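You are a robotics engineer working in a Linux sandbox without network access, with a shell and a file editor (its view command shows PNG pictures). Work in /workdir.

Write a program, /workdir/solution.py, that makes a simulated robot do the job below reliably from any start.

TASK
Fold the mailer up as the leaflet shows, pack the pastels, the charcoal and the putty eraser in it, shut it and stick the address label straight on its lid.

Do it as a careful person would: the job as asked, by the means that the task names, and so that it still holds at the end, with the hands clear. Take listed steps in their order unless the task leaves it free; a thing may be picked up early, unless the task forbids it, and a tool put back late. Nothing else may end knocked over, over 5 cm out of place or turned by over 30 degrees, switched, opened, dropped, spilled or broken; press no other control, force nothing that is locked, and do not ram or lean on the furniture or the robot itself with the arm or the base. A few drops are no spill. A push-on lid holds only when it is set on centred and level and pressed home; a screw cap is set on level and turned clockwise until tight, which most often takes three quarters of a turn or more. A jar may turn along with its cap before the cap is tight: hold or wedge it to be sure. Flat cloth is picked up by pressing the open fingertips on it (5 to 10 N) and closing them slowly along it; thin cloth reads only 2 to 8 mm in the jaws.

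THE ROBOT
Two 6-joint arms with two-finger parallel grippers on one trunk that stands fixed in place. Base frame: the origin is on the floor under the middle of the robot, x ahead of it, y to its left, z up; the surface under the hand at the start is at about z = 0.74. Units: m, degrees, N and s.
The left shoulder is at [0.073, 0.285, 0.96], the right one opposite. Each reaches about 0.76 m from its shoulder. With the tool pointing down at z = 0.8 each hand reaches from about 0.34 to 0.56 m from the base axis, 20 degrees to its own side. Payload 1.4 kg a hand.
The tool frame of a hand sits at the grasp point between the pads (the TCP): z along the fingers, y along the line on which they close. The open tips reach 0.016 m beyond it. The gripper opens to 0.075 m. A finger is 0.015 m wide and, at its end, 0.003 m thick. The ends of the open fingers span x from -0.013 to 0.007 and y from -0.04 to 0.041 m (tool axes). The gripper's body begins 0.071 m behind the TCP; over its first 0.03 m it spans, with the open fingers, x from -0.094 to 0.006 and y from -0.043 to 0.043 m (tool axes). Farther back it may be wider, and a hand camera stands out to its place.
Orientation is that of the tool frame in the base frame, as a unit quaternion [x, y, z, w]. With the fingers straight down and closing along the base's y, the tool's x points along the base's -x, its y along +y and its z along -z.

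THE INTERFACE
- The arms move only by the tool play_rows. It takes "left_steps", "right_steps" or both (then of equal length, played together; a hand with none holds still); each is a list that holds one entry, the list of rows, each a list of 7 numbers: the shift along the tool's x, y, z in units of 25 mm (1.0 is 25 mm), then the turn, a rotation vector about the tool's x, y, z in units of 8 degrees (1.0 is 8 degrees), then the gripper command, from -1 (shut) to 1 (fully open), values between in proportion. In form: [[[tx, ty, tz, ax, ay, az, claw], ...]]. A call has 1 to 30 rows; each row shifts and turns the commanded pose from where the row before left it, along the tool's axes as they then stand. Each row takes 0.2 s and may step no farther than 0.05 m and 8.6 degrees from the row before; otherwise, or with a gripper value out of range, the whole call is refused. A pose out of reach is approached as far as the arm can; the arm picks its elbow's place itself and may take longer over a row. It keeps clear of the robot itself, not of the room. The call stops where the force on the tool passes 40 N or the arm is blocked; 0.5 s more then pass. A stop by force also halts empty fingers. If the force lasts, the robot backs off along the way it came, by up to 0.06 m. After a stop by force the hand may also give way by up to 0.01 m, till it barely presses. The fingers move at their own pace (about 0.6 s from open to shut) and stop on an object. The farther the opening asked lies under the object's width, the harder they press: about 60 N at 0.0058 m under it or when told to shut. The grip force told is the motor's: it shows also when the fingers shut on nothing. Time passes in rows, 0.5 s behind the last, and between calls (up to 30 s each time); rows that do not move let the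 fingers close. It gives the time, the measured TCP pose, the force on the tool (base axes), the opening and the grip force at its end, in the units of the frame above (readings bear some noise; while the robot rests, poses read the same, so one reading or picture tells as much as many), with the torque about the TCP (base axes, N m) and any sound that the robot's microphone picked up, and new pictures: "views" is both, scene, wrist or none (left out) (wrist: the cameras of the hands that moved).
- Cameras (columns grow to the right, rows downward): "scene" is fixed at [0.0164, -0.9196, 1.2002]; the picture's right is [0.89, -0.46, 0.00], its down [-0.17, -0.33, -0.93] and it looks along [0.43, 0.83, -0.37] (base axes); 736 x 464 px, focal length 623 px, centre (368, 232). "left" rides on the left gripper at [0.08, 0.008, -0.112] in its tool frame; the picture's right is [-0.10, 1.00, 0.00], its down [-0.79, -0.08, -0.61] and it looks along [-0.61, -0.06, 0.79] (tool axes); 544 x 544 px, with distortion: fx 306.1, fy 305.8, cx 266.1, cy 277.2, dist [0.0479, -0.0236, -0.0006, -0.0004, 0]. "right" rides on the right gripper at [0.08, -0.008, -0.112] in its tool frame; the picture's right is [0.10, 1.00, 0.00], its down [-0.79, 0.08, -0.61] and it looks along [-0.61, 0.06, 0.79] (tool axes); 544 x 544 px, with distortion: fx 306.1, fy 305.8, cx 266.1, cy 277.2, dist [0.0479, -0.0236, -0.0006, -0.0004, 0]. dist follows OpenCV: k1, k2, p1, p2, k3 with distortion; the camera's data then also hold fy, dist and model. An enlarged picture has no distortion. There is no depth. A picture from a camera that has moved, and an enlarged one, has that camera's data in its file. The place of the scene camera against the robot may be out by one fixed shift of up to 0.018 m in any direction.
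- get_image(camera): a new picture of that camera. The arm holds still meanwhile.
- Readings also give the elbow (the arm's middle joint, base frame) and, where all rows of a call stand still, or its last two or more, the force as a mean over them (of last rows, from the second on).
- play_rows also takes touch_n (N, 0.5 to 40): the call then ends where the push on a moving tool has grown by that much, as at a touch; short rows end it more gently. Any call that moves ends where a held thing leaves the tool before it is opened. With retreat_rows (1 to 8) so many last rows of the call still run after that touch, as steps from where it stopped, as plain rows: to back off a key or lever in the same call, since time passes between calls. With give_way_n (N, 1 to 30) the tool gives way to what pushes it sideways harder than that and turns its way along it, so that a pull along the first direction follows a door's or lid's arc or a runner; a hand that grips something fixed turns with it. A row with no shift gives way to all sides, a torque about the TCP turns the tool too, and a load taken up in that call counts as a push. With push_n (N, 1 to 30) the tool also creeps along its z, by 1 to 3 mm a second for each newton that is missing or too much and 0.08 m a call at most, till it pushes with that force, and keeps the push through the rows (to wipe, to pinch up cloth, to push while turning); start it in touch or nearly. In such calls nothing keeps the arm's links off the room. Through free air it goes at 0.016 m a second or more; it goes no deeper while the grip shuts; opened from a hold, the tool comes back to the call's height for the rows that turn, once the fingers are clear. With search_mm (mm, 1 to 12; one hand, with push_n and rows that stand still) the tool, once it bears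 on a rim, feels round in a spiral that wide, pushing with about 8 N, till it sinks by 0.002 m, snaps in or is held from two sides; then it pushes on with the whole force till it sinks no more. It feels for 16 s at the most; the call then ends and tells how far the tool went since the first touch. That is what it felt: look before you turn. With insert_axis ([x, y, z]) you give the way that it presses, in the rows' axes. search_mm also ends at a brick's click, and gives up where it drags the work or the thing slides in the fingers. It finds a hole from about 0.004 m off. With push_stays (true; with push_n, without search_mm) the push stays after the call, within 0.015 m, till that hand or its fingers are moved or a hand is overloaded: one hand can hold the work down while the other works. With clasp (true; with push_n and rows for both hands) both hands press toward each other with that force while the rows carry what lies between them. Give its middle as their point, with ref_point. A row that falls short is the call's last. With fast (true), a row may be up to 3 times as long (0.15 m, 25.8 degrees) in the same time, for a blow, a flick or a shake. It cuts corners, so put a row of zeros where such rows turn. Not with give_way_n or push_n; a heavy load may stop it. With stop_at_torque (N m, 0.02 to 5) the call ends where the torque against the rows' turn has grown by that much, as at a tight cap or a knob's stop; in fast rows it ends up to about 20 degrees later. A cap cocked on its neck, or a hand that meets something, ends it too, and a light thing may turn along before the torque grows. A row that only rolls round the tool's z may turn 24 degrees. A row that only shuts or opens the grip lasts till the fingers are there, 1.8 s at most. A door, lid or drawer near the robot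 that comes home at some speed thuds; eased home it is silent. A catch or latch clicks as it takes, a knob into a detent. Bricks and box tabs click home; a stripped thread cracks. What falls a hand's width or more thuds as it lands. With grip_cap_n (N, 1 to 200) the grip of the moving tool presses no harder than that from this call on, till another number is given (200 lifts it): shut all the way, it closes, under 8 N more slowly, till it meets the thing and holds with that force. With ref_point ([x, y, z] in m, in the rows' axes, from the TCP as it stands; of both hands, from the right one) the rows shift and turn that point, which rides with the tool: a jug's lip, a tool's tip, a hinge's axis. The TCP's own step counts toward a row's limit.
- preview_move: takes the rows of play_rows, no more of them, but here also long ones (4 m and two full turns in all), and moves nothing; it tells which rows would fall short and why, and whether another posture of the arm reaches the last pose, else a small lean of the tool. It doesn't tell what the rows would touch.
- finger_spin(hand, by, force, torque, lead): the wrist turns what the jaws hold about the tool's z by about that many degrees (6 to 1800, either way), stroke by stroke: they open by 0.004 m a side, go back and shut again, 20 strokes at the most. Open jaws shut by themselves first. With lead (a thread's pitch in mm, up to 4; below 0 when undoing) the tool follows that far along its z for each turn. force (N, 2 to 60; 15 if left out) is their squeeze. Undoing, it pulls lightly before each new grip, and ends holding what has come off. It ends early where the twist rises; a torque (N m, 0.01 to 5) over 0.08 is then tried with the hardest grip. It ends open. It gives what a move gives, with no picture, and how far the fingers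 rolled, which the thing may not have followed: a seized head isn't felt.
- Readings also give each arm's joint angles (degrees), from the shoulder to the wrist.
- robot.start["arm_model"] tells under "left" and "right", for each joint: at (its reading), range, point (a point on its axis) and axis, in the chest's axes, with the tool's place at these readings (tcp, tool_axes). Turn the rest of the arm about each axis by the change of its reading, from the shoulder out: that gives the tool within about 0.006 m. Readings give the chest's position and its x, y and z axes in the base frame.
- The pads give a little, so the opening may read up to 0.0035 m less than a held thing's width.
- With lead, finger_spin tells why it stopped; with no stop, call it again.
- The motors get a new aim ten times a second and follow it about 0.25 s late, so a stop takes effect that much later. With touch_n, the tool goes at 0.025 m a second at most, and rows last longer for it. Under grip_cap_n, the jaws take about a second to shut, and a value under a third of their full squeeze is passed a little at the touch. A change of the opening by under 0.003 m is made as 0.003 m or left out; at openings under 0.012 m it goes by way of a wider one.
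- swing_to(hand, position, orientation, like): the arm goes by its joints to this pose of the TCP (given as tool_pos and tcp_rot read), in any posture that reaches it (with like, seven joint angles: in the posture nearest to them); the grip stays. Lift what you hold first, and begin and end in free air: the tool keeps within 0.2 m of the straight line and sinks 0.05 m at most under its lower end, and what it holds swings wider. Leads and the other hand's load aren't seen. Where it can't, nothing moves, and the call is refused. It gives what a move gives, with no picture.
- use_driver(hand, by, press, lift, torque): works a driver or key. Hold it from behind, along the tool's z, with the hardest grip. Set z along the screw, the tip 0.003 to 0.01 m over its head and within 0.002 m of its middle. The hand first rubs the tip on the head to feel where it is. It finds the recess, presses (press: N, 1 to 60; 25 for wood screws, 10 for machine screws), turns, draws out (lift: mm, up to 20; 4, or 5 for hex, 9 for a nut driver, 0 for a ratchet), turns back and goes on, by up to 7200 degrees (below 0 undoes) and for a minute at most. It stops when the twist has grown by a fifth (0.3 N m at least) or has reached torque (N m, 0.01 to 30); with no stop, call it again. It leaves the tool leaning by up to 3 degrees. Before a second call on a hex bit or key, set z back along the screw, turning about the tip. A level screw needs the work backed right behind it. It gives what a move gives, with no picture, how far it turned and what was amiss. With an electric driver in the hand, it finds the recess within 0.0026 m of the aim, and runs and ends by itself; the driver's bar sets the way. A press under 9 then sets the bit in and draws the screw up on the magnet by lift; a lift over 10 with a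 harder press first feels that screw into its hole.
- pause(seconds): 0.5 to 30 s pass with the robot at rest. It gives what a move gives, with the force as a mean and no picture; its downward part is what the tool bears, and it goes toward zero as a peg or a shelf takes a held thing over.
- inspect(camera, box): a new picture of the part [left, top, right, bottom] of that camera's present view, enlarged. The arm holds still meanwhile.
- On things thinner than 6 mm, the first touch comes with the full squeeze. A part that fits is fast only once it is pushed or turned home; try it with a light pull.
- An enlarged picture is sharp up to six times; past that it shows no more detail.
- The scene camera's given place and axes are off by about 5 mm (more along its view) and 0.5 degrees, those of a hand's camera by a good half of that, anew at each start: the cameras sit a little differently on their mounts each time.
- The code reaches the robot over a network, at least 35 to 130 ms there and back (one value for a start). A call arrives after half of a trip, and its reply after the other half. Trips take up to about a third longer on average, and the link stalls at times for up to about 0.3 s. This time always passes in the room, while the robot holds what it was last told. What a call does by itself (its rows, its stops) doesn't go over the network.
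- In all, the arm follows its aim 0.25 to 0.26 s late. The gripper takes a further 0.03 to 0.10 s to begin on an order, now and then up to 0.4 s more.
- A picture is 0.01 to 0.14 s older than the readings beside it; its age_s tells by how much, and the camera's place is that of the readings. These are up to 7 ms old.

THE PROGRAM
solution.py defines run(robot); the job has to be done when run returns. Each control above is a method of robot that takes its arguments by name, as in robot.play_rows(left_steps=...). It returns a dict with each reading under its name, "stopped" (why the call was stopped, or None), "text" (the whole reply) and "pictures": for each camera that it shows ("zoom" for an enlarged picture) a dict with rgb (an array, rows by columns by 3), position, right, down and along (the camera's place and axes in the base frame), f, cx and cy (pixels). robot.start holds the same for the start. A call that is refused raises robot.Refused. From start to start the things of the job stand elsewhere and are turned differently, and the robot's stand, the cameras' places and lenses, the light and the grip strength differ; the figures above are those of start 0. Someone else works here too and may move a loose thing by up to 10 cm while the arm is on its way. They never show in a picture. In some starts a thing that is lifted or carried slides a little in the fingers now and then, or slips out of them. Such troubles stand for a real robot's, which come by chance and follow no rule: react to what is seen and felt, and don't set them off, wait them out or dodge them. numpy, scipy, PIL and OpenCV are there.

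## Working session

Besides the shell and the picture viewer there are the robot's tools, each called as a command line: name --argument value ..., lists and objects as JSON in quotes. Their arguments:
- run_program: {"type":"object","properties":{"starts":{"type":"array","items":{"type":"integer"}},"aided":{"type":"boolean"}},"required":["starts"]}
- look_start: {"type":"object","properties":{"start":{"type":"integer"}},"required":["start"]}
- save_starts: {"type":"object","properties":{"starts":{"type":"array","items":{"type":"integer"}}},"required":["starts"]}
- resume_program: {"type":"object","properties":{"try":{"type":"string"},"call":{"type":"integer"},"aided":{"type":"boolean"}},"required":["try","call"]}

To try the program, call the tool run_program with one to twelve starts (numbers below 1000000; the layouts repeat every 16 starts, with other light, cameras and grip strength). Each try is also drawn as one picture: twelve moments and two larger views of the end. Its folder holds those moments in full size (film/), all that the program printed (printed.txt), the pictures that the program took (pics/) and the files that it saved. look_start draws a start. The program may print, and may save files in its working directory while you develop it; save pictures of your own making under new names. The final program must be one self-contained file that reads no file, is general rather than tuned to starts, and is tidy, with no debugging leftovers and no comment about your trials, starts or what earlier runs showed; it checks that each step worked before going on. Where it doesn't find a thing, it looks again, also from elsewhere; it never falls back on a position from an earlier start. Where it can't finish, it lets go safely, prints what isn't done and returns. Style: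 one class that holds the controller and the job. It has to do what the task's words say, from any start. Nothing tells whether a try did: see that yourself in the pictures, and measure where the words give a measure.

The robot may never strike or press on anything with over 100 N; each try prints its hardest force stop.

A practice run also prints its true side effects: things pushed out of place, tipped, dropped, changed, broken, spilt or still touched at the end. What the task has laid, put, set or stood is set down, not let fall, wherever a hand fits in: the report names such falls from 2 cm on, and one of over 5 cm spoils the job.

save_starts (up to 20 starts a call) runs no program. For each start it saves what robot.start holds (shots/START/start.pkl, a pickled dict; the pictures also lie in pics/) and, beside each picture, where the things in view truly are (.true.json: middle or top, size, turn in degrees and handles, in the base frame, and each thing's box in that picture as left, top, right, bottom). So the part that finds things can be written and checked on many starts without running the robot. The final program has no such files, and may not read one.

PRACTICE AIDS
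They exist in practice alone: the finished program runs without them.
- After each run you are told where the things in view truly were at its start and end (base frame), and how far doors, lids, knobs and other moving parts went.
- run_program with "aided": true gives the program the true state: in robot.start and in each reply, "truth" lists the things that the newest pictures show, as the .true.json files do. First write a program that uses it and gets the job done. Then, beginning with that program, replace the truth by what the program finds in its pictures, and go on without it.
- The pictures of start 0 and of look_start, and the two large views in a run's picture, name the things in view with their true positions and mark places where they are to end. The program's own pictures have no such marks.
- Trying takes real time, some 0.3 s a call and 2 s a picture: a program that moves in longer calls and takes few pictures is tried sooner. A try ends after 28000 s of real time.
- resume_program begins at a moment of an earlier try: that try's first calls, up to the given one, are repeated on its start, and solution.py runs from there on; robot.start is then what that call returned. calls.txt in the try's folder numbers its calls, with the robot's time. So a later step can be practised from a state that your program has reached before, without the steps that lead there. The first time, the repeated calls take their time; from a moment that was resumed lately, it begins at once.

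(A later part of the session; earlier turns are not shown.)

run_program --starts '[10,12,15,23,32,34,38,43,20,21,25,17]' --aided true

```text
start 10: the program ran to its end; ended at 869 s after 330 calls; force stops 0; side effects: none; picture: runs/095_start10/film.png
truly, at the start (base frame, m): mailer middle [0.3, 0.011, 0.741], turned -95.0 degrees; pastels middle [0.39, -0.435, 0.757], turned -91.0 degrees; mailer inside top [0.304, 0.011, 0.743], turned -95.0 degrees; charcoal middle [0.315, -0.43, 0.756], turned -97.0 degrees; putty eraser middle [0.251, -0.436, 0.756], turned -86.0 degrees; label middle [0.298, 0.33, 0.815], turned -90.0 degrees; mailer front wall middle [0.206, 0.019, 0.741], turned to 0.0 degrees (shut 90.0, open 0.0); mailer back wall middle [0.394, 0.003, 0.741], turned to -0.0 degrees (shut 90.0, open 0.0); mailer left outer wall middle [0.311, 0.145, 0.741], turned to -0.0 degrees (shut 90.0, open 0.0); mailer left front ear middle [0.217, 0.14, 0.741], turned to -0.0 degrees (shut 90.0, open 0.0); mailer right inner wall middle [0.283, -0.199, 0.741], turned to 0.0 degrees (shut 90.0, open 0.0); mailer right front ear middle [0.197, -0.102, 0.741], turned to -0.0 degrees (shut 90.0, open 0.0); mailer right outer wall middle [0.289, -0.123, 0.741], turned to -0.0 degrees (shut 90.0, open 0.0); mailer left wall top middle [0.314, 0.183, 0.741], turned to 0.0 degrees (shut 90.0, open 0.0); mailer left back ear middle [0.403, 0.124, 0.741], turned to 0.0 degrees (shut 90.0, open 0.0); mailer right wall top middle [0.286, -0.161, 0.741], turned to 0.0 degrees (shut 90.0, open 0.0)
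truly, at the end (base frame, m): mailer middle [0.394, -0.025, 0.741], turned -89.0 degrees; pastels middle [0.39, -0.435, 0.757], turned -91.0 degrees; mailer inside top [0.398, -0.025, 0.743], turned -89.0 degrees; charcoal middle [0.315, -0.43, 0.756], turned -97.0 degrees; putty eraser middle [0.251, -0.436, 0.756], turned -86.0 degrees; label middle [0.298, 0.33, 0.815], turned -90.0 degrees; mailer right wall top middle [0.395, -0.12, 0.813], turned to 86.5 degrees (shut 90.0, open 0.0); mailer right lid wing middle [0.477, -0.138, 0.865], turned to 0.7 degrees (shut 90.0, open 0.0); mailer right front ear middle [0.362, -0.12, 0.776], turned to 89.5 degrees (shut 90.0, open 0.0); mailer right outer wall middle [0.395, -0.123, 0.777], turned to 89.6 degrees (shut 90.0, open 0.0); mailer right inner wall middle [0.395, -0.116, 0.778], turned to 92.9 degrees (shut 90.0, open 0.0); label feeder middle [0.324, 0.33, 0.777], turned -90.0 degrees; mailer right back ear middle [0.428, -0.12, 0.776], turned to 89.5 degrees (shut 90.0, open 0.0); mailer lid middle [0.476, -0.024, 0.865], turned to -23.5 degrees (shut 90.0, open 0.0); mailer tuck flap middle [0.512, -0.024, 0.947], turned to -0.0 degrees (shut 90.0, open 0.0); mailer front wall middle [0.335, -0.025, 0.777], turned to 89.5 degrees (shut 90.0, open 0.0)
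truly, parts that move: mailer front wall turns from 90 (shut) to 0 (open) degrees: 0 at the start, 0 to 154.9 on the way, 89.5 at the end; mailer back wall turns from 90 (shut) to 0 (open) degrees: -0 at the start, -0 to 147 on the way, 89.8 at the end; mailer left outer wall turns from 90 (shut) to 0 (open) degrees: -0 at the start, -1.4 to 90.2 on the way, 89.6 at the end; mailer left front ear turns from 90 (shut) to 0 (open) degrees: -0 at the start, -58 to 141.5 on the way, 89.5 at the end; mailer right inner wall turns from 90 (shut) to 0 (open) degrees: 0 at the start, 0 to 110.1 on the way, 92.9 at the end; mailer right front ear turns from 90 (shut) to 0 (open) degrees: -0 at the start, -58 to 143.4 on the way, 89.5 at the end; mailer right outer wall turns from 90 (shut) to 0 (open) degrees: -0 at the start, -0 to 90.3 on the way, 89.6 at the end; mailer left wall top turns from 90 (shut) to 0 (open) degrees: 0 at the start, -0.1 to 98.5 on the way, 86.9 at the end
Trouble: the right hand can't reach [ 0.26  -0.37   0.921]: [-44.  -7. 124.  64.  74.  56.]
Trouble: the right hand can't reach [ 0.26  -0.37   0.921]: [-44.  -7. 124.  64.  74.  56.]
Trouble: the right hand can't reach [ 0.26  -0.37   0.921]: [-44.  -7. 124.  64.  74.  56.]
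Trouble: the right hand can't reach [ 0.26  -0.37   0.921]: [-44.  -7. 124.  64.  74.  56.]
Not done: pack the charcoal; pack the pastels; pack the putty eraser; fold the tuck flap; fold the right wing; fold the left wing; shut the lid; lay the label on the lid; press the label on

start 12: the program ran to its end; ended at 928 s after 358 calls; force stops 0; side effects: none; picture: runs/095_start12/film.png
truly, at the start (base frame, m): mailer middle [0.253, 0.022, 0.741], turned -96.0 degrees; pastels middle [0.37, -0.406, 0.757], turned -90.0 degrees; mailer inside top [0.257, 0.021, 0.743], turned -96.0 degrees; charcoal middle [0.295, -0.401, 0.756], turned -96.0 degrees; putty eraser middle [0.231, -0.408, 0.756], turned -85.0 degrees; label middle [0.298, 0.38, 0.815], turned -90.0 degrees; mailer back wall middle [0.347, 0.013, 0.741], turned to -0.0 degrees (shut 90.0, open 0.0); mailer right inner wall middle [0.232, -0.188, 0.741], turned to 0.0 degrees (shut 90.0, open 0.0); mailer front wall middle [0.159, 0.031, 0.741], turned to -0.0 degrees (shut 90.0, open 0.0); mailer left outer wall middle [0.266, 0.155, 0.741], turned to -0.0 degrees (shut 90.0, open 0.0); picking board middle [0.305, -0.402, 0.744], turned -93.0 degrees; mailer left back ear middle [0.357, 0.134, 0.741], turned to 0.0 degrees (shut 90.0, open 0.0); mailer right wall top middle [0.236, -0.15, 0.741], turned to 0.0 degrees (shut 90.0, open 0.0); mailer right outer wall middle [0.24, -0.112, 0.741], turned to -0.0 degrees (shut 90.0, open 0.0); mailer right back ear middle [0.334, -0.108, 0.741], turned to 0.0 degrees (shut 90.0, open 0.0); mailer left front ear middle [0.172, 0.152, 0.741], turned to -0.0 degrees (shut 90.0, open 0.0)
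truly, at the end (base frame, m): mailer middle [0.394, 0.0, 0.741], turned -90.0 degrees; pastels middle [0.37, -0.406, 0.757], turned -90.0 degrees; mailer inside top [0.398, 0.0, 0.743], turned -90.0 degrees; charcoal middle [0.295, -0.401, 0.756], turned -96.0 degrees; putty eraser middle [0.231, -0.408, 0.756], turned -85.0 degrees; label middle [0.298, 0.38, 0.815], turned -90.0 degrees; mailer right wall top middle [0.394, -0.095, 0.813], turned to 86.7 degrees (shut 90.0, open 0.0); mailer right lid wing middle [0.477, -0.113, 0.865], turned to 0.3 degrees (shut 90.0, open 0.0); mailer right front ear middle [0.361, -0.095, 0.776], turned to 89.5 degrees (shut 90.0, open 0.0); mailer right outer wall middle [0.394, -0.098, 0.777], turned to 89.6 degrees (shut 90.0, open 0.0); mailer right inner wall middle [0.394, -0.091, 0.778], turned to 92.7 degrees (shut 90.0, open 0.0); mailer right back ear middle [0.427, -0.095, 0.776], turned to 89.5 degrees (shut 90.0, open 0.0); label feeder middle [0.324, 0.38, 0.777], turned -90.0 degrees; mailer lid middle [0.476, 0.001, 0.865], turned to -22.6 degrees (shut 90.0, open 0.0); mailer tuck flap middle [0.512, 0.001, 0.947], turned to -0.3 degrees (shut 90.0, open 0.0); mailer front wall middle [0.334, 0.0, 0.777], turned to 89.5 degrees (shut 90.0, open 0.0)
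truly, parts that move: mailer back wall turns from 90 (shut) to 0 (open) degrees: -0 at the start, -0 to 146.1 on the way, 89.2 at the end; mailer right inner wall turns from 90 (shut) to 0 (open) degrees: 0 at the start, 0 to 110.6 on the way, 92.7 at the end; mailer front wall turns from 90 (shut) to 0 (open) degrees: -0 at the start, -0 to 155.4 on the way, 89.5 at the end; mailer left outer wall turns from 90 (shut) to 0 (open) degrees: -0 at the start, -1.2 to 90.3 on the way, 89.6 at the end; mailer left back ear turns from 90 (shut) to 0 (open) degrees: 0 at the start, -10.6 to 143.8 on the way, 89.5 at the end; mailer right wall top turns from 90 (shut) to 0 (open) degrees: 0 at the start, 0 to 99.1 on the way, 86.7 at the end; mailer right outer wall turns from 90 (shut) to 0 (open) degrees: -0 at the start, -0 to 90.2 on the way, 89.6 at the end; mailer right back ear turns from 90 (shut) to 0 (open) degrees: 0 at the start, -32.1 to 140.5 on the way, 89.5 at the end
Trouble: the right hand can't reach [ 0.26  -0.37   0.921]: [-39.   3. 113.  71.  75.  32.]
Trouble: the right hand can't reach [ 0.26  -0.37   0.921]: [-39.   3. 113.  71.  75.  32.]
Trouble: the right hand can't reach [ 0.26  -0.37   0.921]: [-39.   3. 113.  71.  75.  32.]
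Trouble: the right hand can't reach [ 0.26  -0.37   0.921]: [-39.   3. 113.  71.  75.  32.]
Not done: pack the charcoal; pack the pastels; pack the putty eraser; fold the tuck flap; fold the right wing; fold the left wing; shut the lid; lay the label on the lid; press the label on

start 15: the program ran to its end; ended at 866 s after 346 calls; force stops 0; side effects: none; picture: runs/095_start15/film.png
truly, at the start (base frame, m): mailer middle [0.332, 0.062, 0.741], turned -100.0 degrees; pastels middle [0.384, -0.338, 0.757], turned -84.0 degrees; mailer inside top [0.336, 0.062, 0.743], turned -100.0 degrees; charcoal middle [0.309, -0.342, 0.756], turned -90.0 degrees; putty eraser middle [0.245, -0.356, 0.756], turned -79.0 degrees; label middle [0.298, 0.38, 0.815], turned -90.0 degrees; mailer right inner wall middle [0.294, -0.145, 0.741], turned to 0.0 degrees (shut 90.0, open 0.0); mailer front wall middle [0.24, 0.08, 0.741], turned to 0.0 degrees (shut 90.0, open 0.0); mailer left outer wall middle [0.357, 0.194, 0.741], turned to -0.0 degrees (shut 90.0, open 0.0); mailer right wall top middle [0.301, -0.108, 0.741], turned to 0.0 degrees (shut 90.0, open 0.0); mailer left front ear middle [0.263, 0.199, 0.741], turned to -0.0 degrees (shut 90.0, open 0.0); mailer back wall middle [0.425, 0.045, 0.741], turned to -0.0 degrees (shut 90.0, open 0.0); picking board middle [0.319, -0.342, 0.744], turned -87.0 degrees; mailer left wall top middle [0.364, 0.232, 0.741], turned to 0.0 degrees (shut 90.0, open 0.0); mailer left back ear middle [0.446, 0.165, 0.741], turned to 0.0 degrees (shut 90.0, open 0.0); mailer right outer wall middle [0.308, -0.069, 0.741], turned to -0.0 degrees (shut 90.0, open 0.0)
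truly, at the end (base frame, m): mailer middle [0.4, -0.002, 0.741], turned -90.0 degrees; pastels middle [0.384, -0.338, 0.757], turned -84.0 degrees; mailer inside top [0.404, -0.002, 0.743], turned -90.0 degrees; charcoal middle [0.309, -0.342, 0.756], turned -90.0 degrees; putty eraser middle [0.245, -0.356, 0.756], turned -79.0 degrees; label middle [0.298, 0.38, 0.815], turned -90.0 degrees; mailer right wall top middle [0.4, -0.097, 0.813], turned to 89.8 degrees (shut 90.0, open 0.0); mailer right lid wing middle [0.482, -0.115, 0.865], turned to 1.3 degrees (shut 90.0, open 0.0); mailer right front ear middle [0.367, -0.097, 0.776], turned to 89.5 degrees (shut 90.0, open 0.0); mailer right outer wall middle [0.4, -0.1, 0.777], turned to 89.6 degrees (shut 90.0, open 0.0); mailer right inner wall middle [0.4, -0.093, 0.778], turned to 89.6 degrees (shut 90.0, open 0.0); mailer right back ear middle [0.433, -0.097, 0.776], turned to 89.5 degrees (shut 90.0, open 0.0); label feeder middle [0.324, 0.38, 0.777], turned -90.0 degrees; mailer lid middle [0.483, -0.002, 0.865], turned to -23.0 degrees (shut 90.0, open 0.0); mailer tuck flap middle [0.519, -0.002, 0.947], turned to -0.3 degrees (shut 90.0, open 0.0); mailer front wall middle [0.34, -0.002, 0.777], turned to 89.5 degrees (shut 90.0, open 0.0)
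truly, parts that move: mailer right inner wall turns from 90 (shut) to 0 (open) degrees: 0 at the start, 0 to 110.3 on the way, 89.6 at the end; mailer front wall turns from 90 (shut) to 0 (open) degrees: 0 at the start, 0 to 153.7 on the way, 89.5 at the end; mailer left outer wall turns from 90 (shut) to 0 (open) degrees: -0 at the start, -0.1 to 90.1 on the way, 89.6 at the end; mailer right wall top turns from 90 (shut) to 0 (open) degrees: 0 at the start, 0 to 99.4 on the way, 89.8 at the end; mailer left front ear turns from 90 (shut) to 0 (open) degrees: -0 at the start, -53.8 to 147.6 on the way, 89.5 at the end; mailer back wall turns from 90 (shut) to 0 (open) degrees: -0 at the start, -0 to 147 on the way, 89.2 at the end; mailer left wall top turns from 90 (shut) to 0 (open) degrees: 0 at the start, -0.2 to 97 on the way, 88.5 at the end; mailer left back ear turns from 90 (shut) to 0 (open) degrees: 0 at the start, -12.4 to 145.6 on the way, 89.5 at the end
Trouble: the right hand can't reach [ 0.26  -0.37   0.921]: [-45.  -1. 115.  72.  74.  62.]
Trouble: the right hand can't reach [ 0.26  -0.37   0.921]: [-45.  -1. 115.  72.  74.  62.]
Trouble: the right hand can't reach [ 0.26  -0.37   0.921]: [-45.  -1. 115.  72.  74.  62.]
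Trouble: the right hand can't reach [ 0.26  -0.37   0.921]: [-45.  -1. 115.  72.  74.  62.]
Not done: pack the charcoal; pack the pastels; pack the putty eraser; fold the tuck flap; fold the right wing; fold the left wing; shut the lid; lay the label on the lid; press the label on

start 23: the program ran to its end; ended at 931 s after 378 calls; force stops 0; side effects: none; picture: runs/095_start23/film.png
truly, at the start (base frame, m): mailer middle [0.454, -0.063, 0.741], turned -57.0 degrees; pastels middle [0.541, -0.469, 0.757], turned -108.0 degrees; mailer inside top [0.458, -0.061, 0.743], turned -57.0 degrees; charcoal middle [0.471, -0.442, 0.756], turned -114.0 degrees; putty eraser middle [0.408, -0.429, 0.756], turned -103.0 degrees; label middle [0.448, 0.33, 0.815], turned -90.0 degrees; label feeder middle [0.474, 0.33, 0.777], turned -90.0 degrees; folded orange t-shirt middle [0.472, 0.535, 0.771], turned -89.0 degrees; folded orange t-shirt middle [0.481, 0.528, 0.75], turned -91.0 degrees; mailer right front ear middle [0.442, -0.215, 0.741], turned to -0.0 degrees (shut 90.0, open 0.0); mailer front wall middle [0.375, -0.114, 0.741], turned to 0.0 degrees (shut 90.0, open 0.0); mailer left inner wall middle [0.34, 0.115, 0.741], turned to 0.0 degrees (shut 90.0, open 0.0); mailer left wall top middle [0.361, 0.083, 0.741], turned to 0.0 degrees (shut 90.0, open 0.0); mailer right outer wall middle [0.527, -0.175, 0.741], turned to -0.0 degrees (shut 90.0, open 0.0); mailer left front ear middle [0.31, -0.011, 0.741], turned to -0.0 degrees (shut 90.0, open 0.0); picking board middle [0.48, -0.446, 0.744], turned -111.0 degrees
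truly, at the end (base frame, m): mailer middle [0.394, -0.013, 0.741], turned -89.0 degrees; pastels middle [0.54, -0.469, 0.757], turned -108.0 degrees; mailer inside top [0.398, -0.013, 0.743], turned -89.0 degrees; charcoal middle [0.433, -0.014, 0.751], turned -89.0 degrees; putty eraser middle [0.407, -0.428, 0.756], turned -103.0 degrees; label middle [0.448, 0.33, 0.815], turned -90.0 degrees; mailer right wall top middle [0.395, -0.109, 0.813], turned to 87.9 degrees (shut 90.0, open 0.0); mailer right lid wing middle [0.477, -0.126, 0.865], turned to -0.9 degrees (shut 90.0, open 0.0); mailer right outer wall middle [0.395, -0.112, 0.777], turned to 89.6 degrees (shut 90.0, open 0.0); mailer right inner wall middle [0.395, -0.105, 0.778], turned to 91.5 degrees (shut 90.0, open 0.0); mailer right back ear middle [0.428, -0.108, 0.776], turned to 89.5 degrees (shut 90.0, open 0.0); mailer lid middle [0.476, -0.012, 0.866], turned to -21.8 degrees (shut 90.0, open 0.0); mailer tuck flap middle [0.51, -0.012, 0.948], turned to -0.7 degrees (shut 90.0, open 0.0); mailer front wall middle [0.334, -0.014, 0.777], turned to 89.5 degrees (shut 90.0, open 0.0); mailer back wall middle [0.453, -0.013, 0.777], turned to 89.3 degrees (shut 90.0, open 0.0); label feeder middle [0.474, 0.33, 0.777], turned -90.0 degrees
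truly, parts that move: mailer right front ear turns from 90 (shut) to 0 (open) degrees: -0 at the start, -52.2 to 146.7 on the way, 89.5 at the end; mailer front wall turns from 90 (shut) to 0 (open) degrees: 0 at the start, 0 to 153.2 on the way, 89.5 at the end; mailer left inner wall turns from 90 (shut) to 0 (open) degrees: 0 at the start, -0.1 to 107 on the way, 90.3 at the end; mailer left wall top turns from 90 (shut) to 0 (open) degrees: 0 at the start, -0.1 to 99.3 on the way, 89.2 at the end; mailer right outer wall turns from 90 (shut) to 0 (open) degrees: -0 at the start, -0 to 90.2 on the way, 89.6 at the end; mailer left front ear turns from 90 (shut) to 0 (open) degrees: -0 at the start, -52.2 to 140.9 on the way, 89.5 at the end; mailer right wall top turns from 90 (shut) to 0 (open) degrees: 0 at the start, -0.6 to 99 on the way, 87.9 at the end; mailer left outer wall turns from 90 (shut) to 0 (open) degrees: -0 at the start, -0.1 to 90.3 on the way, 89.6 at the end
Trouble: the right hand can't reach [ 0.26  -0.37   0.921]: [-39. -10. 125.  60.  79.  59.]
Trouble: the right hand can't reach [ 0.26  -0.37   0.921]: [-39. -10. 125.  60.  79.  59.]
Trouble: the right hand can't reach [ 0.26  -0.37   0.921]: [-39. -10. 125.  60.  79.  59.]
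Trouble: the right hand can't reach [ 0.26  -0.37   0.921]: [-39. -10. 125.  60.  79.  59.]
Not done: pack the pastels; pack the putty eraser; fold the tuck flap; fold the right wing; fold the left wing; shut the lid; lay the label on the lid; press the label on

start 32: the program ran to its end; ended at 931 s after 382 calls; force stops 0; side effects: none; picture: runs/095_start32/film.png
truly, at the start (base frame, m): mailer middle [0.307, -0.049, 0.741], turned -68.0 degrees; pastels middle [0.428, -0.384, 0.757], turned -81.0 degrees; mailer inside top [0.311, -0.048, 0.743], turned -68.0 degrees; charcoal middle [0.354, -0.392, 0.756], turned -87.0 degrees; putty eraser middle [0.291, -0.409, 0.756], turned -76.0 degrees; label middle [0.348, 0.33, 0.815], turned -90.0 degrees; mailer left outer wall middle [0.257, 0.075, 0.741], turned to -0.0 degrees (shut 90.0, open 0.0); picking board middle [0.364, -0.391, 0.744], turned -84.0 degrees; mailer left front ear middle [0.175, 0.029, 0.741], turned to -0.0 degrees (shut 90.0, open 0.0); mailer front wall middle [0.22, -0.084, 0.741], turned to 0.0 degrees (shut 90.0, open 0.0); mailer left wall top middle [0.243, 0.111, 0.741], turned to 0.0 degrees (shut 90.0, open 0.0); mailer left back ear middle [0.348, 0.098, 0.741], turned to 0.0 degrees (shut 90.0, open 0.0); mailer back wall middle [0.395, -0.014, 0.741], turned to -0.0 degrees (shut 90.0, open 0.0); mailer left inner wall middle [0.229, 0.147, 0.741], turned to 0.0 degrees (shut 90.0, open 0.0); mailer right inner wall middle [0.386, -0.245, 0.741], turned to 0.0 degrees (shut 90.0, open 0.0); mailer right front ear middle [0.266, -0.197, 0.741], turned to -0.0 degrees (shut 90.0, open 0.0)
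truly, at the end (base frame, m): mailer middle [0.398, -0.02, 0.741], turned -90.0 degrees; pastels middle [0.388, 0.003, 0.752], turned -90.0 degrees; mailer inside top [0.402, -0.02, 0.743], turned -90.0 degrees; charcoal middle [0.436, -0.023, 0.751], turned -90.0 degrees; putty eraser middle [0.291, -0.409, 0.756], turned -76.0 degrees; label middle [0.348, 0.33, 0.815], turned -90.0 degrees; mailer right wall top middle [0.398, -0.116, 0.813], turned to 86.1 degrees (shut 90.0, open 0.0); mailer right lid wing middle [0.481, -0.134, 0.865], turned to -0.9 degrees (shut 90.0, open 0.0); mailer right outer wall middle [0.398, -0.119, 0.777], turned to 89.6 degrees (shut 90.0, open 0.0); mailer right inner wall middle [0.398, -0.112, 0.778], turned to 93.3 degrees (shut 90.0, open 0.0); mailer right back ear middle [0.431, -0.115, 0.776], turned to 89.5 degrees (shut 90.0, open 0.0); label feeder middle [0.374, 0.33, 0.777], turned -90.0 degrees; mailer lid middle [0.481, -0.02, 0.865], turned to -23.2 degrees (shut 90.0, open 0.0); mailer tuck flap middle [0.517, -0.02, 0.947], turned to -0.2 degrees (shut 90.0, open 0.0); mailer front wall middle [0.339, -0.02, 0.777], turned to 89.5 degrees (shut 90.0, open 0.0); mailer back wall middle [0.458, -0.02, 0.777], turned to 89.4 degrees (shut 90.0, open 0.0)
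truly, parts that move: mailer left outer wall turns from 90 (shut) to 0 (open) degrees: -0 at the start, -0 to 90.3 on the way, 89.6 at the end; mailer left front ear turns from 90 (shut) to 0 (open) degrees: -0 at the start, -53.5 to 143.9 on the way, 89.5 at the end; mailer front wall turns from 90 (shut) to 0 (open) degrees: 0 at the start, 0 to 153.6 on the way, 89.5 at the end; mailer left wall top turns from 90 (shut) to 0 (open) degrees: 0 at the start, -0.4 to 99.3 on the way, 89.2 at the end; mailer left back ear turns from 90 (shut) to 0 (open) degrees: 0 at the start, -18.1 to 146.1 on the way, 89.5 at the end; mailer back wall turns from 90 (shut) to 0 (open) degrees: -0 at the start, -0 to 144.1 on the way, 89.4 at the end; mailer left inner wall turns from 90 (shut) to 0 (open) degrees: 0 at the start, 0 to 107.2 on the way, 90.2 at the end; mailer right inner wall turns from 90 (shut) to 0 (open) degrees: 0 at the start, 0 to 106.7 on the way, 93.3 at the end
Trouble: the right hand can't reach [ 0.26  -0.37   0.921]: [-25.  20.  95.  90. 102.  57.]
Trouble: the right hand can't reach [ 0.26  -0.37   0.921]: [-25.  20.  95.  90. 102.  57.]
Trouble: the right hand can't reach [ 0.26  -0.37   0.921]: [-25.  20.  95.  90. 102.  57.]
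Trouble: the right hand can't reach [ 0.26  -0.37   0.921]: [-25.  20.  95.  90. 102.  57.]
Not done: pack the putty eraser; fold the tuck flap; fold the right wing; fold the left wing; shut the lid; lay the label on the lid; press the label on

start 34: the program ran to its end; ended at 868 s after 336 calls; force stops 0; side effects: none; picture: runs/095_start34/film.png
truly, at the start (base frame, m): mailer middle [0.336, -0.048, 0.741], turned -62.0 degrees; pastels middle [0.386, -0.415, 0.757], turned -84.0 degrees; mailer inside top [0.34, -0.046, 0.743], turned -62.0 degrees; charcoal middle [0.311, -0.418, 0.756], turned -90.0 degrees; putty eraser middle [0.248, -0.431, 0.756], turned -79.0 degrees; label middle [0.348, 0.28, 0.815], turned -90.0 degrees; label feeder middle [0.374, 0.28, 0.777], turned -90.0 degrees; folded orange t-shirt middle [0.372, 0.485, 0.771], turned -89.0 degrees; folded orange t-shirt middle [0.381, 0.478, 0.75], turned -91.0 degrees; picking board middle [0.321, -0.418, 0.744], turned -87.0 degrees; mailer right front ear middle [0.312, -0.199, 0.741], turned to -0.0 degrees (shut 90.0, open 0.0); mailer left inner wall middle [0.236, 0.138, 0.741], turned to 0.0 degrees (shut 90.0, open 0.0); mailer left lid wing middle [0.448, 0.141, 0.741], turned to 0.0 degrees (shut 90.0, open 0.0); mailer left back ear middle [0.361, 0.103, 0.741], turned to 0.0 degrees (shut 90.0, open 0.0); mailer left wall top middle [0.254, 0.104, 0.741], turned to 0.0 degrees (shut 90.0, open 0.0); mailer right wall top middle [0.418, -0.2, 0.741], turned to 0.0 degrees (shut 90.0, open 0.0)
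truly, at the end (base frame, m): mailer middle [0.381, -0.016, 0.741], turned -89.0 degrees; pastels middle [0.386, -0.415, 0.757], turned -84.0 degrees; mailer inside top [0.385, -0.016, 0.743], turned -89.0 degrees; charcoal middle [0.311, -0.418, 0.756], turned -90.0 degrees; putty eraser middle [0.248, -0.431, 0.756], turned -79.0 degrees; label middle [0.348, 0.28, 0.815], turned -90.0 degrees; mailer right wall top middle [0.383, -0.112, 0.813], turned to 87.0 degrees (shut 90.0, open 0.0); mailer right lid wing middle [0.465, -0.129, 0.865], turned to -0.4 degrees (shut 90.0, open 0.0); mailer right outer wall middle [0.383, -0.115, 0.777], turned to 89.6 degrees (shut 90.0, open 0.0); mailer right inner wall middle [0.383, -0.108, 0.778], turned to 92.5 degrees (shut 90.0, open 0.0); mailer right back ear middle [0.416, -0.111, 0.776], turned to 89.5 degrees (shut 90.0, open 0.0); label feeder middle [0.374, 0.28, 0.777], turned -90.0 degrees; mailer lid middle [0.463, -0.015, 0.866], turned to -21.9 degrees (shut 90.0, open 0.0); mailer tuck flap middle [0.498, -0.014, 0.948], turned to -0.5 degrees (shut 90.0, open 0.0); mailer front wall middle [0.322, -0.017, 0.777], turned to 90.0 degrees (shut 90.0, open 0.0); mailer back wall middle [0.44, -0.015, 0.777], turned to 89.3 degrees (shut 90.0, open 0.0)
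truly, parts that move: mailer right front ear turns from 90 (shut) to 0 (open) degrees: -0 at the start, -39.6 to 151.7 on the way, 89.5 at the end; mailer left inner wall turns from 90 (shut) to 0 (open) degrees: 0 at the start, 0 to 105.6 on the way, 89.9 at the end; mailer left lid wing turns from 90 (shut) to 0 (open) degrees: 0 at the start, -0.5 to 0.9 on the way, 0 at the end; mailer left back ear turns from 90 (shut) to 0 (open) degrees: 0 at the start, -23 to 140.5 on the way, 89.5 at the end; mailer left wall top turns from 90 (shut) to 0 (open) degrees: 0 at the start, -0.4 to 99.4 on the way, 89.5 at the end; mailer right wall top turns from 90 (shut) to 0 (open) degrees: 0 at the start, -0.8 to 98.9 on the way, 87 at the end; mailer right inner wall turns from 90 (shut) to 0 (open) degrees: 0 at the start, 0 to 110 on the way, 92.5 at the end; mailer right outer wall turns from 90 (shut) to 0 (open) degrees: -0 at the start, -0.1 to 90.1 on the way, 89.6 at the end
Trouble: the right hand can't reach [ 0.26  -0.37   0.921]: [-39.  -3. 119.  62.  74.  34.]
Trouble: the right hand can't reach [ 0.26  -0.37   0.921]: [-39.  -3. 119.  62.  74.  34.]
Trouble: the right hand can't reach [ 0.26  -0.37   0.921]: [-39.  -3. 119.  62.  74.  34.]
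Trouble: the right hand can't reach [ 0.26  -0.37   0.921]: [-39.  -3. 119.  62.  74.  34.]
Not done: pack the charcoal; pack the pastels; pack the putty eraser; fold the tuck flap; fold the right wing; fold the left wing; shut the lid; lay the label on the lid; press the label on

start 38: the program ran to its end; ended at 976 s after 395 calls; force stops 0; side effects: none; picture: runs/095_start38/film.png
truly, at the start (base frame, m): mailer middle [0.304, 0.042, 0.741], turned -73.0 degrees; pastels middle [0.426, -0.358, 0.757], turned -91.0 degrees; mailer inside top [0.308, 0.043, 0.743], turned -73.0 degrees; charcoal middle [0.351, -0.353, 0.756], turned -97.0 degrees; putty eraser middle [0.286, -0.359, 0.756], turned -86.0 degrees; label middle [0.348, 0.43, 0.815], turned -90.0 degrees; mailer back wall middle [0.394, 0.07, 0.741], turned to -0.0 degrees (shut 90.0, open 0.0); mailer right inner wall middle [0.367, -0.16, 0.741], turned to 0.0 degrees (shut 90.0, open 0.0); mailer left back ear middle [0.357, 0.186, 0.741], turned to 0.0 degrees (shut 90.0, open 0.0); mailer left outer wall middle [0.264, 0.17, 0.741], turned to -0.0 degrees (shut 90.0, open 0.0); mailer right wall top middle [0.356, -0.123, 0.741], turned to 0.0 degrees (shut 90.0, open 0.0); picking board middle [0.361, -0.354, 0.744], turned -94.0 degrees; mailer front wall middle [0.214, 0.014, 0.741], turned to 0.0 degrees (shut 90.0, open 0.0); mailer left wall top middle [0.252, 0.207, 0.741], turned to 0.0 degrees (shut 90.0, open 0.0); mailer right outer wall middle [0.344, -0.086, 0.741], turned to -0.0 degrees (shut 90.0, open 0.0); mailer right front ear middle [0.251, -0.102, 0.741], turned to -0.0 degrees (shut 90.0, open 0.0)
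truly, at the end (base frame, m): mailer middle [0.398, -0.002, 0.741], turned -91.0 degrees; pastels middle [0.389, 0.019, 0.752], turned -92.0 degrees; mailer inside top [0.402, -0.002, 0.743], turned -91.0 degrees; charcoal middle [0.435, -0.002, 0.751], turned -93.0 degrees; putty eraser middle [0.286, -0.359, 0.756], turned -86.0 degrees; label middle [0.348, 0.43, 0.815], turned -90.0 degrees; mailer right wall top middle [0.396, -0.097, 0.813], turned to 87.1 degrees (shut 90.0, open 0.0); mailer right lid wing middle [0.479, -0.117, 0.865], turned to 0.2 degrees (shut 90.0, open 0.0); mailer right front ear middle [0.363, -0.097, 0.776], turned to 89.5 degrees (shut 90.0, open 0.0); mailer right outer wall middle [0.396, -0.101, 0.777], turned to 89.6 degrees (shut 90.0, open 0.0); mailer right inner wall middle [0.396, -0.094, 0.778], turned to 92.3 degrees (shut 90.0, open 0.0); mailer right back ear middle [0.429, -0.098, 0.776], turned to 89.5 degrees (shut 90.0, open 0.0); mailer lid middle [0.481, -0.004, 0.865], turned to -24.1 degrees (shut 90.0, open 0.0); label feeder middle [0.374, 0.43, 0.777], turned -90.0 degrees; mailer tuck flap middle [0.519, -0.005, 0.946], turned to -0.5 degrees (shut 90.0, open 0.0); mailer front wall middle [0.339, -0.001, 0.777], turned to 89.8 degrees (shut 90.0, open 0.0)
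truly, parts that move: mailer back wall turns from 90 (shut) to 0 (open) degrees: -0 at the start, -0 to 145.2 on the way, 89.4 at the end; mailer right inner wall turns from 90 (shut) to 0 (open) degrees: 0 at the start, 0 to 110.7 on the way, 92.3 at the end; mailer left back ear turns from 90 (shut) to 0 (open) degrees: 0 at the start, -9.1 to 138.7 on the way, 89.5 at the end; mailer left outer wall turns from 90 (shut) to 0 (open) degrees: -0 at the start, -0.2 to 90.3 on the way, 89.6 at the end; mailer right wall top turns from 90 (shut) to 0 (open) degrees: 0 at the start, -0.6 to 99.2 on the way, 87.1 at the end; mailer front wall turns from 90 (shut) to 0 (open) degrees: 0 at the start, 0 to 153 on the way, 89.8 at the end; mailer left wall top turns from 90 (shut) to 0 (open) degrees: 0 at the start, -0.3 to 98.8 on the way, 85.5 at the end; mailer right outer wall turns from 90 (shut) to 0 (open) degrees: -0 at the start, -0 to 90.3 on the way, 89.6 at the end
Trouble: the right hand can't reach [ 0.26  -0.37   0.921]: [-31.  28.  94.  93.  88.  39.]
Trouble: the right hand can't reach [ 0.26  -0.37   0.921]: [-31.  28.  94.  93.  88.  39.]
Trouble: the right hand can't reach [ 0.26  -0.37   0.921]: [-31.  28.  94.  93.  88.  39.]
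Trouble: the right hand can't reach [ 0.26  -0.37   0.921]: [-31.  28.  94.  93.  88.  39.]
Not done: pack the putty eraser; fold the tuck flap; fold the right wing; fold the left wing; shut the lid; lay the label on the lid; press the label on

start 43: the program ran to its end; ended at 957 s after 391 calls; force stops 0; side effects: none; picture: runs/095_start43/film.png
truly, at the start (base frame, m): mailer middle [0.353, 0.055, 0.741], turned -94.0 degrees; pastels middle [0.438, -0.364, 0.757], turned -88.0 degrees; mailer inside top [0.357, 0.055, 0.743], turned -94.0 degrees; charcoal middle [0.363, -0.362, 0.756], turned -94.0 degrees; putty eraser middle [0.299, -0.371, 0.756], turned -83.0 degrees; label middle [0.398, 0.38, 0.815], turned -90.0 degrees; mailer front wall middle [0.259, 0.062, 0.741], turned to -0.0 degrees (shut 90.0, open 0.0); mailer right front ear middle [0.252, -0.06, 0.741], turned to -0.0 degrees (shut 90.0, open 0.0); mailer left front ear middle [0.268, 0.183, 0.741], turned to 0.0 degrees (shut 90.0, open 0.0); mailer right outer wall middle [0.344, -0.078, 0.741], turned to -0.0 degrees (shut 90.0, open 0.0); mailer left outer wall middle [0.362, 0.189, 0.741], turned to 0.0 degrees (shut 90.0, open 0.0); mailer right wall top middle [0.342, -0.117, 0.741], turned to 0.0 degrees (shut 90.0, open 0.0); mailer back wall middle [0.447, 0.049, 0.741], turned to 0.0 degrees (shut 90.0, open 0.0); mailer right back ear middle [0.438, -0.072, 0.741], turned to 0.0 degrees (shut 90.0, open 0.0); mailer left wall top middle [0.364, 0.228, 0.741], turned to 0.0 degrees (shut 90.0, open 0.0); mailer right inner wall middle [0.339, -0.155, 0.741], turned to 0.0 degrees (shut 90.0, open 0.0)
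truly, at the end (base frame, m): mailer middle [0.39, 0.002, 0.741], turned -89.0 degrees; pastels middle [0.379, 0.025, 0.752], turned -89.0 degrees; mailer inside top [0.394, 0.002, 0.743], turned -89.0 degrees; charcoal middle [0.431, 0.005, 0.751], turned -89.0 degrees; putty eraser middle [0.299, -0.371, 0.756], turned -83.0 degrees; label middle [0.398, 0.38, 0.815], turned -90.0 degrees; mailer right wall top middle [0.391, -0.093, 0.813], turned to 90.0 degrees (shut 90.0, open 0.0); mailer right lid wing middle [0.474, -0.11, 0.865], turned to 0.7 degrees (shut 90.0, open 0.0); mailer right front ear middle [0.357, -0.093, 0.776], turned to 89.5 degrees (shut 90.0, open 0.0); mailer right outer wall middle [0.391, -0.096, 0.777], turned to 89.6 degrees (shut 90.0, open 0.0); mailer right inner wall middle [0.391, -0.089, 0.778], turned to 89.5 degrees (shut 90.0, open 0.0); mailer right back ear middle [0.423, -0.093, 0.776], turned to 89.5 degrees (shut 90.0, open 0.0); mailer lid middle [0.473, 0.003, 0.865], turned to -23.7 degrees (shut 90.0, open 0.0); label feeder middle [0.424, 0.38, 0.777], turned -90.0 degrees; mailer tuck flap middle [0.51, 0.003, 0.946], turned to -1.1 degrees (shut 90.0, open 0.0); mailer front wall middle [0.33, 0.002, 0.777], turned to 89.0 degrees (shut 90.0, open 0.0)
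truly, parts that move: mailer front wall turns from 90 (shut) to 0 (open) degrees: -0 at the start, -0 to 152.4 on the way, 89 at the end; mailer right front ear turns from 90 (shut) to 0 (open) degrees: -0 at the start, -49.6 to 141.1 on the way, 89.5 at the end; mailer left front ear turns from 90 (shut) to 0 (open) degrees: 0 at the start, -49.6 to 148.2 on the way, 89.5 at the end; mailer right outer wall turns from 90 (shut) to 0 (open) degrees: -0 at the start, -0 to 90.3 on the way, 89.6 at the end; mailer left outer wall turns from 90 (shut) to 0 (open) degrees: 0 at the start, -0.6 to 90.3 on the way, 89.6 at the end; mailer right wall top turns from 90 (shut) to 0 (open) degrees: 0 at the start, -0.3 to 99.2 on the way, 90 at the end; mailer back wall turns from 90 (shut) to 0 (open) degrees: 0 at the start, 0 to 145.6 on the way, 89.4 at the end; mailer right back ear turns from 90 (shut) to 0 (open) degrees: 0 at the start, -22.2 to 144.7 on the way, 89.5 at the end
Trouble: the right hand can't reach [ 0.26  -0.37   0.921]: [-51.   8. 112.  73.  61.  37.]
Trouble: the right hand can't reach [ 0.26  -0.37   0.921]: [-51.   8. 112.  73.  61.  37.]
Trouble: the right hand can't reach [ 0.26  -0.37   0.921]: [-51.   8. 112.  73.  61.  37.]
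Trouble: the right hand can't reach [ 0.26  -0.37   0.921]: [-51.   8. 112.  73.  61.  37.]
Not done: pack the putty eraser; fold the tuck flap; fold the right wing; fold the left wing; shut the lid; lay the label on the lid; press the label on

start 20: the program ran to its end; ended at 995 s after 408 calls; force stops 0; side effects: none; picture: runs/095_start20/film.png
truly, at the start (base frame, m): mailer middle [0.277, 0.12, 0.741], turned -95.0 degrees; pastels middle [0.418, -0.348, 0.757], turned -107.0 degrees; mailer inside top [0.281, 0.12, 0.743], turned -95.0 degrees; charcoal middle [0.347, -0.323, 0.756], turned -113.0 degrees; putty eraser middle [0.283, -0.311, 0.756], turned -102.0 degrees; label middle [0.348, 0.43, 0.815], turned -90.0 degrees; mailer back wall middle [0.371, 0.111, 0.741], turned to -0.0 degrees (shut 90.0, open 0.0); mailer right back ear middle [0.359, -0.009, 0.741], turned to 0.0 degrees (shut 90.0, open 0.0); mailer right outer wall middle [0.265, -0.013, 0.741], turned to -0.0 degrees (shut 90.0, open 0.0); mailer lid middle [0.464, 0.103, 0.741], turned to -0.0 degrees (shut 90.0, open 0.0); mailer front wall middle [0.183, 0.129, 0.741], turned to -0.0 degrees (shut 90.0, open 0.0); mailer left back ear middle [0.381, 0.232, 0.741], turned to 0.0 degrees (shut 90.0, open 0.0); mailer right wall top middle [0.261, -0.052, 0.741], turned to 0.0 degrees (shut 90.0, open 0.0); mailer left outer wall middle [0.29, 0.254, 0.741], turned to -0.0 degrees (shut 90.0, open 0.0); mailer right lid wing middle [0.453, -0.01, 0.741], turned to 0.0 degrees (shut 90.0, open 0.0); mailer right inner wall middle [0.257, -0.09, 0.741], turned to 0.0 degrees (shut 90.0, open 0.0)
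truly, at the end (base frame, m): mailer middle [0.409, 0.002, 0.741], turned -89.0 degrees; pastels middle [0.398, 0.021, 0.752], turned -89.0 degrees; mailer inside top [0.413, 0.002, 0.743], turned -89.0 degrees; charcoal middle [0.445, 0.001, 0.751], turned -91.0 degrees; putty eraser middle [0.284, -0.311, 0.756], turned -102.0 degrees; label middle [0.348, 0.43, 0.815], turned -90.0 degrees; mailer right wall top middle [0.411, -0.093, 0.813], turned to 87.8 degrees (shut 90.0, open 0.0); mailer right lid wing middle [0.494, -0.11, 0.865], turned to 0.4 degrees (shut 90.0, open 0.0); mailer right front ear middle [0.378, -0.093, 0.776], turned to 89.5 degrees (shut 90.0, open 0.0); mailer right outer wall middle [0.411, -0.096, 0.777], turned to 89.6 degrees (shut 90.0, open 0.0); mailer right inner wall middle [0.411, -0.089, 0.778], turned to 91.6 degrees (shut 90.0, open 0.0); mailer right back ear middle [0.444, -0.092, 0.776], turned to 89.5 degrees (shut 90.0, open 0.0); mailer lid middle [0.492, 0.003, 0.865], turned to -23.2 degrees (shut 90.0, open 0.0); label feeder middle [0.374, 0.43, 0.777], turned -90.0 degrees; mailer tuck flap middle [0.528, 0.004, 0.947], turned to 0.1 degrees (shut 90.0, open 0.0); mailer front wall middle [0.35, 0.001, 0.777], turned to 89.6 degrees (shut 90.0, open 0.0)
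truly, parts that move: mailer back wall turns from 90 (shut) to 0 (open) degrees: -0 at the start, -0 to 146.2 on the way, 89.4 at the end; mailer right back ear turns from 90 (shut) to 0 (open) degrees: 0 at the start, -23.6 to 145.8 on the way, 89.5 at the end; mailer right outer wall turns from 90 (shut) to 0 (open) degrees: -0 at the start, -0 to 90.3 on the way, 89.6 at the end; mailer lid turns from 90 (shut) to 0 (open) degrees: -0 at the start, -43 to -0 on the way, -23.2 at the end; mailer front wall turns from 90 (shut) to 0 (open) degrees: -0 at the start, -0 to 154.5 on the way, 89.6 at the end; mailer left back ear turns from 90 (shut) to 0 (open) degrees: 0 at the start, -10.8 to 141.2 on the way, 89.5 at the end; mailer right wall top turns from 90 (shut) to 0 (open) degrees: 0 at the start, -0.2 to 99.2 on the way, 87.8 at the end; mailer left outer wall turns from 90 (shut) to 0 (open) degrees: -0 at the start, -0.3 to 90.2 on the way, 89.6 at the end
Trouble: the right hand can't reach [ 0.26  -0.37   0.921]: [-34. -16. 124.  62.  89.  62.]
Trouble: the right hand can't reach [ 0.26  -0.37   0.921]: [-34. -16. 124.  62.  89.  62.]
Trouble: the right hand can't reach [ 0.26  -0.37   0.921]: [-34. -16. 124.  62.  89.  62.]
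Trouble: the right hand can't reach [ 0.26  -0.37   0.921]: [-34. -16. 124.  62.  89.  62.]
Not done: pack the putty eraser; fold the tuck flap; fold the right wing; fold the left wing; shut the lid; lay the label on the lid; press the label on

start 21: the program ran to its end; ended at 947 s after 387 calls; force stops 0; side effects: none; picture: runs/095_start21/film.png
truly, at the start (base frame, m): mailer middle [0.252, 0.032, 0.741], turned -72.0 degrees; pastels middle [0.391, -0.285, 0.757], turned -67.0 degrees; mailer inside top [0.256, 0.033, 0.743], turned -72.0 degrees; charcoal middle [0.32, -0.311, 0.756], turned -73.0 degrees; putty eraser middle [0.263, -0.342, 0.756], turned -62.0 degrees; label middle [0.298, 0.38, 0.815], turned -90.0 degrees; mailer right inner wall middle [0.318, -0.168, 0.741], turned to 0.0 degrees (shut 90.0, open 0.0); picking board middle [0.329, -0.307, 0.744], turned -70.0 degrees; mailer right wall top middle [0.306, -0.132, 0.741], turned to 0.0 degrees (shut 90.0, open 0.0); mailer right outer wall middle [0.294, -0.095, 0.741], turned to -0.0 degrees (shut 90.0, open 0.0); mailer leaflet middle [0.579, -0.335, 0.873], turned -90.0 degrees; mailer right back ear middle [0.378, -0.054, 0.741], turned to 0.0 degrees (shut 90.0, open 0.0); mailer back wall middle [0.342, 0.062, 0.741], turned to -0.0 degrees (shut 90.0, open 0.0); mailer front wall middle [0.162, 0.002, 0.741], turned to -0.0 degrees (shut 90.0, open 0.0); mailer left outer wall middle [0.21, 0.159, 0.741], turned to -0.0 degrees (shut 90.0, open 0.0); mailer right front ear middle [0.202, -0.112, 0.741], turned to -0.0 degrees (shut 90.0, open 0.0)
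truly, at the end (base frame, m): mailer middle [0.392, 0.002, 0.741], turned -89.0 degrees; pastels middle [0.38, 0.024, 0.752], turned -89.0 degrees; mailer inside top [0.396, 0.002, 0.743], turned -89.0 degrees; charcoal middle [0.433, 0.003, 0.751], turned -89.0 degrees; putty eraser middle [0.267, -0.35, 0.756], turned -69.0 degrees; label middle [0.298, 0.38, 0.815], turned -90.0 degrees; mailer right wall top middle [0.393, -0.094, 0.813], turned to 89.5 degrees (shut 90.0, open 0.0); mailer right lid wing middle [0.476, -0.111, 0.865], turned to 1.3 degrees (shut 90.0, open 0.0); mailer right front ear middle [0.36, -0.094, 0.776], turned to 89.5 degrees (shut 90.0, open 0.0); mailer right outer wall middle [0.393, -0.097, 0.777], turned to 89.6 degrees (shut 90.0, open 0.0); mailer right inner wall middle [0.393, -0.09, 0.778], turned to 89.9 degrees (shut 90.0, open 0.0); label feeder middle [0.324, 0.38, 0.777], turned -90.0 degrees; mailer right back ear middle [0.426, -0.093, 0.776], turned to 89.5 degrees (shut 90.0, open 0.0); mailer lid middle [0.475, 0.003, 0.865], turned to -23.8 degrees (shut 90.0, open 0.0); mailer tuck flap middle [0.512, 0.003, 0.946], turned to -0.1 degrees (shut 90.0, open 0.0); mailer front wall middle [0.332, 0.001, 0.777], turned to 89.0 degrees (shut 90.0, open 0.0)
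truly, parts that move: mailer right inner wall turns from 90 (shut) to 0 (open) degrees: 0 at the start, -0.1 to 106.5 on the way, 89.9 at the end; mailer right wall top turns from 90 (shut) to 0 (open) degrees: 0 at the start, -0.5 to 98.9 on the way, 89.5 at the end; mailer right outer wall turns from 90 (shut) to 0 (open) degrees: -0 at the start, -0 to 90.2 on the way, 89.6 at the end; mailer right back ear turns from 90 (shut) to 0 (open) degrees: 0 at the start, -26.9 to 147.6 on the way, 89.5 at the end; mailer back wall turns from 90 (shut) to 0 (open) degrees: -0 at the start, -0 to 147.3 on the way, 89.3 at the end; mailer front wall turns from 90 (shut) to 0 (open) degrees: -0 at the start, -0 to 154.1 on the way, 89 at the end; mailer left outer wall turns from 90 (shut) to 0 (open) degrees: -0 at the start, -0.2 to 90 on the way, 89.6 at the end; mailer right front ear turns from 90 (shut) to 0 (open) degrees: -0 at the start, -55.4 to 143.6 on the way, 89.5 at the end
Trouble: the right hand can't reach [ 0.26  -0.37   0.921]: [-28.  -1. 115.  68.  93.  54.]
Trouble: the right hand can't reach [ 0.26  -0.37   0.921]: [-28.  -1. 115.  68.  93.  54.]
Trouble: the right hand can't reach [ 0.26  -0.37   0.921]: [-28.  -1. 115.  68.  93.  54.]
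Trouble: the right hand can't reach [ 0.26  -0.37   0.921]: [-28.  -1. 115.  68.  93.  54.]
Not done: pack the putty eraser; fold the tuck flap; fold the right wing; fold the left wing; shut the lid; lay the label on the lid; press the label on

start 25: the program ran to its end; ended at 928 s after 397 calls; force stops 0; side effects: none; picture: runs/095_start25/film.png
truly, at the start (base frame, m): mailer middle [0.294, 0.007, 0.741], turned -96.0 degrees; pastels middle [0.463, -0.331, 0.757], turned -86.0 degrees; mailer inside top [0.298, 0.006, 0.743], turned -96.0 degrees; charcoal middle [0.388, -0.332, 0.756], turned -92.0 degrees; putty eraser middle [0.325, -0.344, 0.756], turned -81.0 degrees; label middle [0.348, 0.38, 0.815], turned -90.0 degrees; mailer right inner wall middle [0.272, -0.203, 0.741], turned to 0.0 degrees (shut 90.0, open 0.0); mailer right wall top middle [0.276, -0.165, 0.741], turned to 0.0 degrees (shut 90.0, open 0.0); picking board middle [0.398, -0.332, 0.744], turned -89.0 degrees; mailer right back ear middle [0.374, -0.123, 0.741], turned to 0.0 degrees (shut 90.0, open 0.0); mailer right outer wall middle [0.28, -0.127, 0.741], turned to -0.0 degrees (shut 90.0, open 0.0); mailer front wall middle [0.2, 0.016, 0.741], turned to -0.0 degrees (shut 90.0, open 0.0); mailer right lid wing middle [0.469, -0.125, 0.741], turned to 0.0 degrees (shut 90.0, open 0.0); mailer left outer wall middle [0.307, 0.14, 0.741], turned to -0.0 degrees (shut 90.0, open 0.0); mailer left front ear middle [0.213, 0.137, 0.741], turned to -0.0 degrees (shut 90.0, open 0.0); mailer back wall middle [0.388, -0.003, 0.741], turned to -0.0 degrees (shut 90.0, open 0.0)
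truly, at the end (base frame, m): mailer middle [0.407, -0.002, 0.741], turned -89.0 degrees; pastels middle [0.398, 0.018, 0.76], turned -88.0 degrees; mailer inside top [0.411, -0.001, 0.743], turned -89.0 degrees; charcoal middle [0.444, -0.002, 0.751], turned -90.0 degrees; putty eraser middle [0.325, -0.344, 0.756], turned -81.0 degrees; label middle [0.348, 0.38, 0.815], turned -90.0 degrees; mailer right wall top middle [0.408, -0.097, 0.813], turned to 89.7 degrees (shut 90.0, open 0.0); mailer right lid wing middle [0.492, -0.114, 0.865], turned to 0.7 degrees (shut 90.0, open 0.0); mailer right front ear middle [0.375, -0.097, 0.776], turned to 89.5 degrees (shut 90.0, open 0.0); mailer right outer wall middle [0.408, -0.1, 0.777], turned to 89.6 degrees (shut 90.0, open 0.0); mailer right inner wall middle [0.408, -0.093, 0.778], turned to 89.8 degrees (shut 90.0, open 0.0); mailer right back ear middle [0.441, -0.096, 0.776], turned to 89.5 degrees (shut 90.0, open 0.0); label feeder middle [0.374, 0.38, 0.777], turned -90.0 degrees; mailer lid middle [0.491, 0.0, 0.865], turned to -23.9 degrees (shut 90.0, open 0.0); mailer tuck flap middle [0.528, 0.0, 0.946], turned to -0.9 degrees (shut 90.0, open 0.0); mailer front wall middle [0.347, -0.002, 0.777], turned to 89.4 degrees (shut 90.0, open 0.0)
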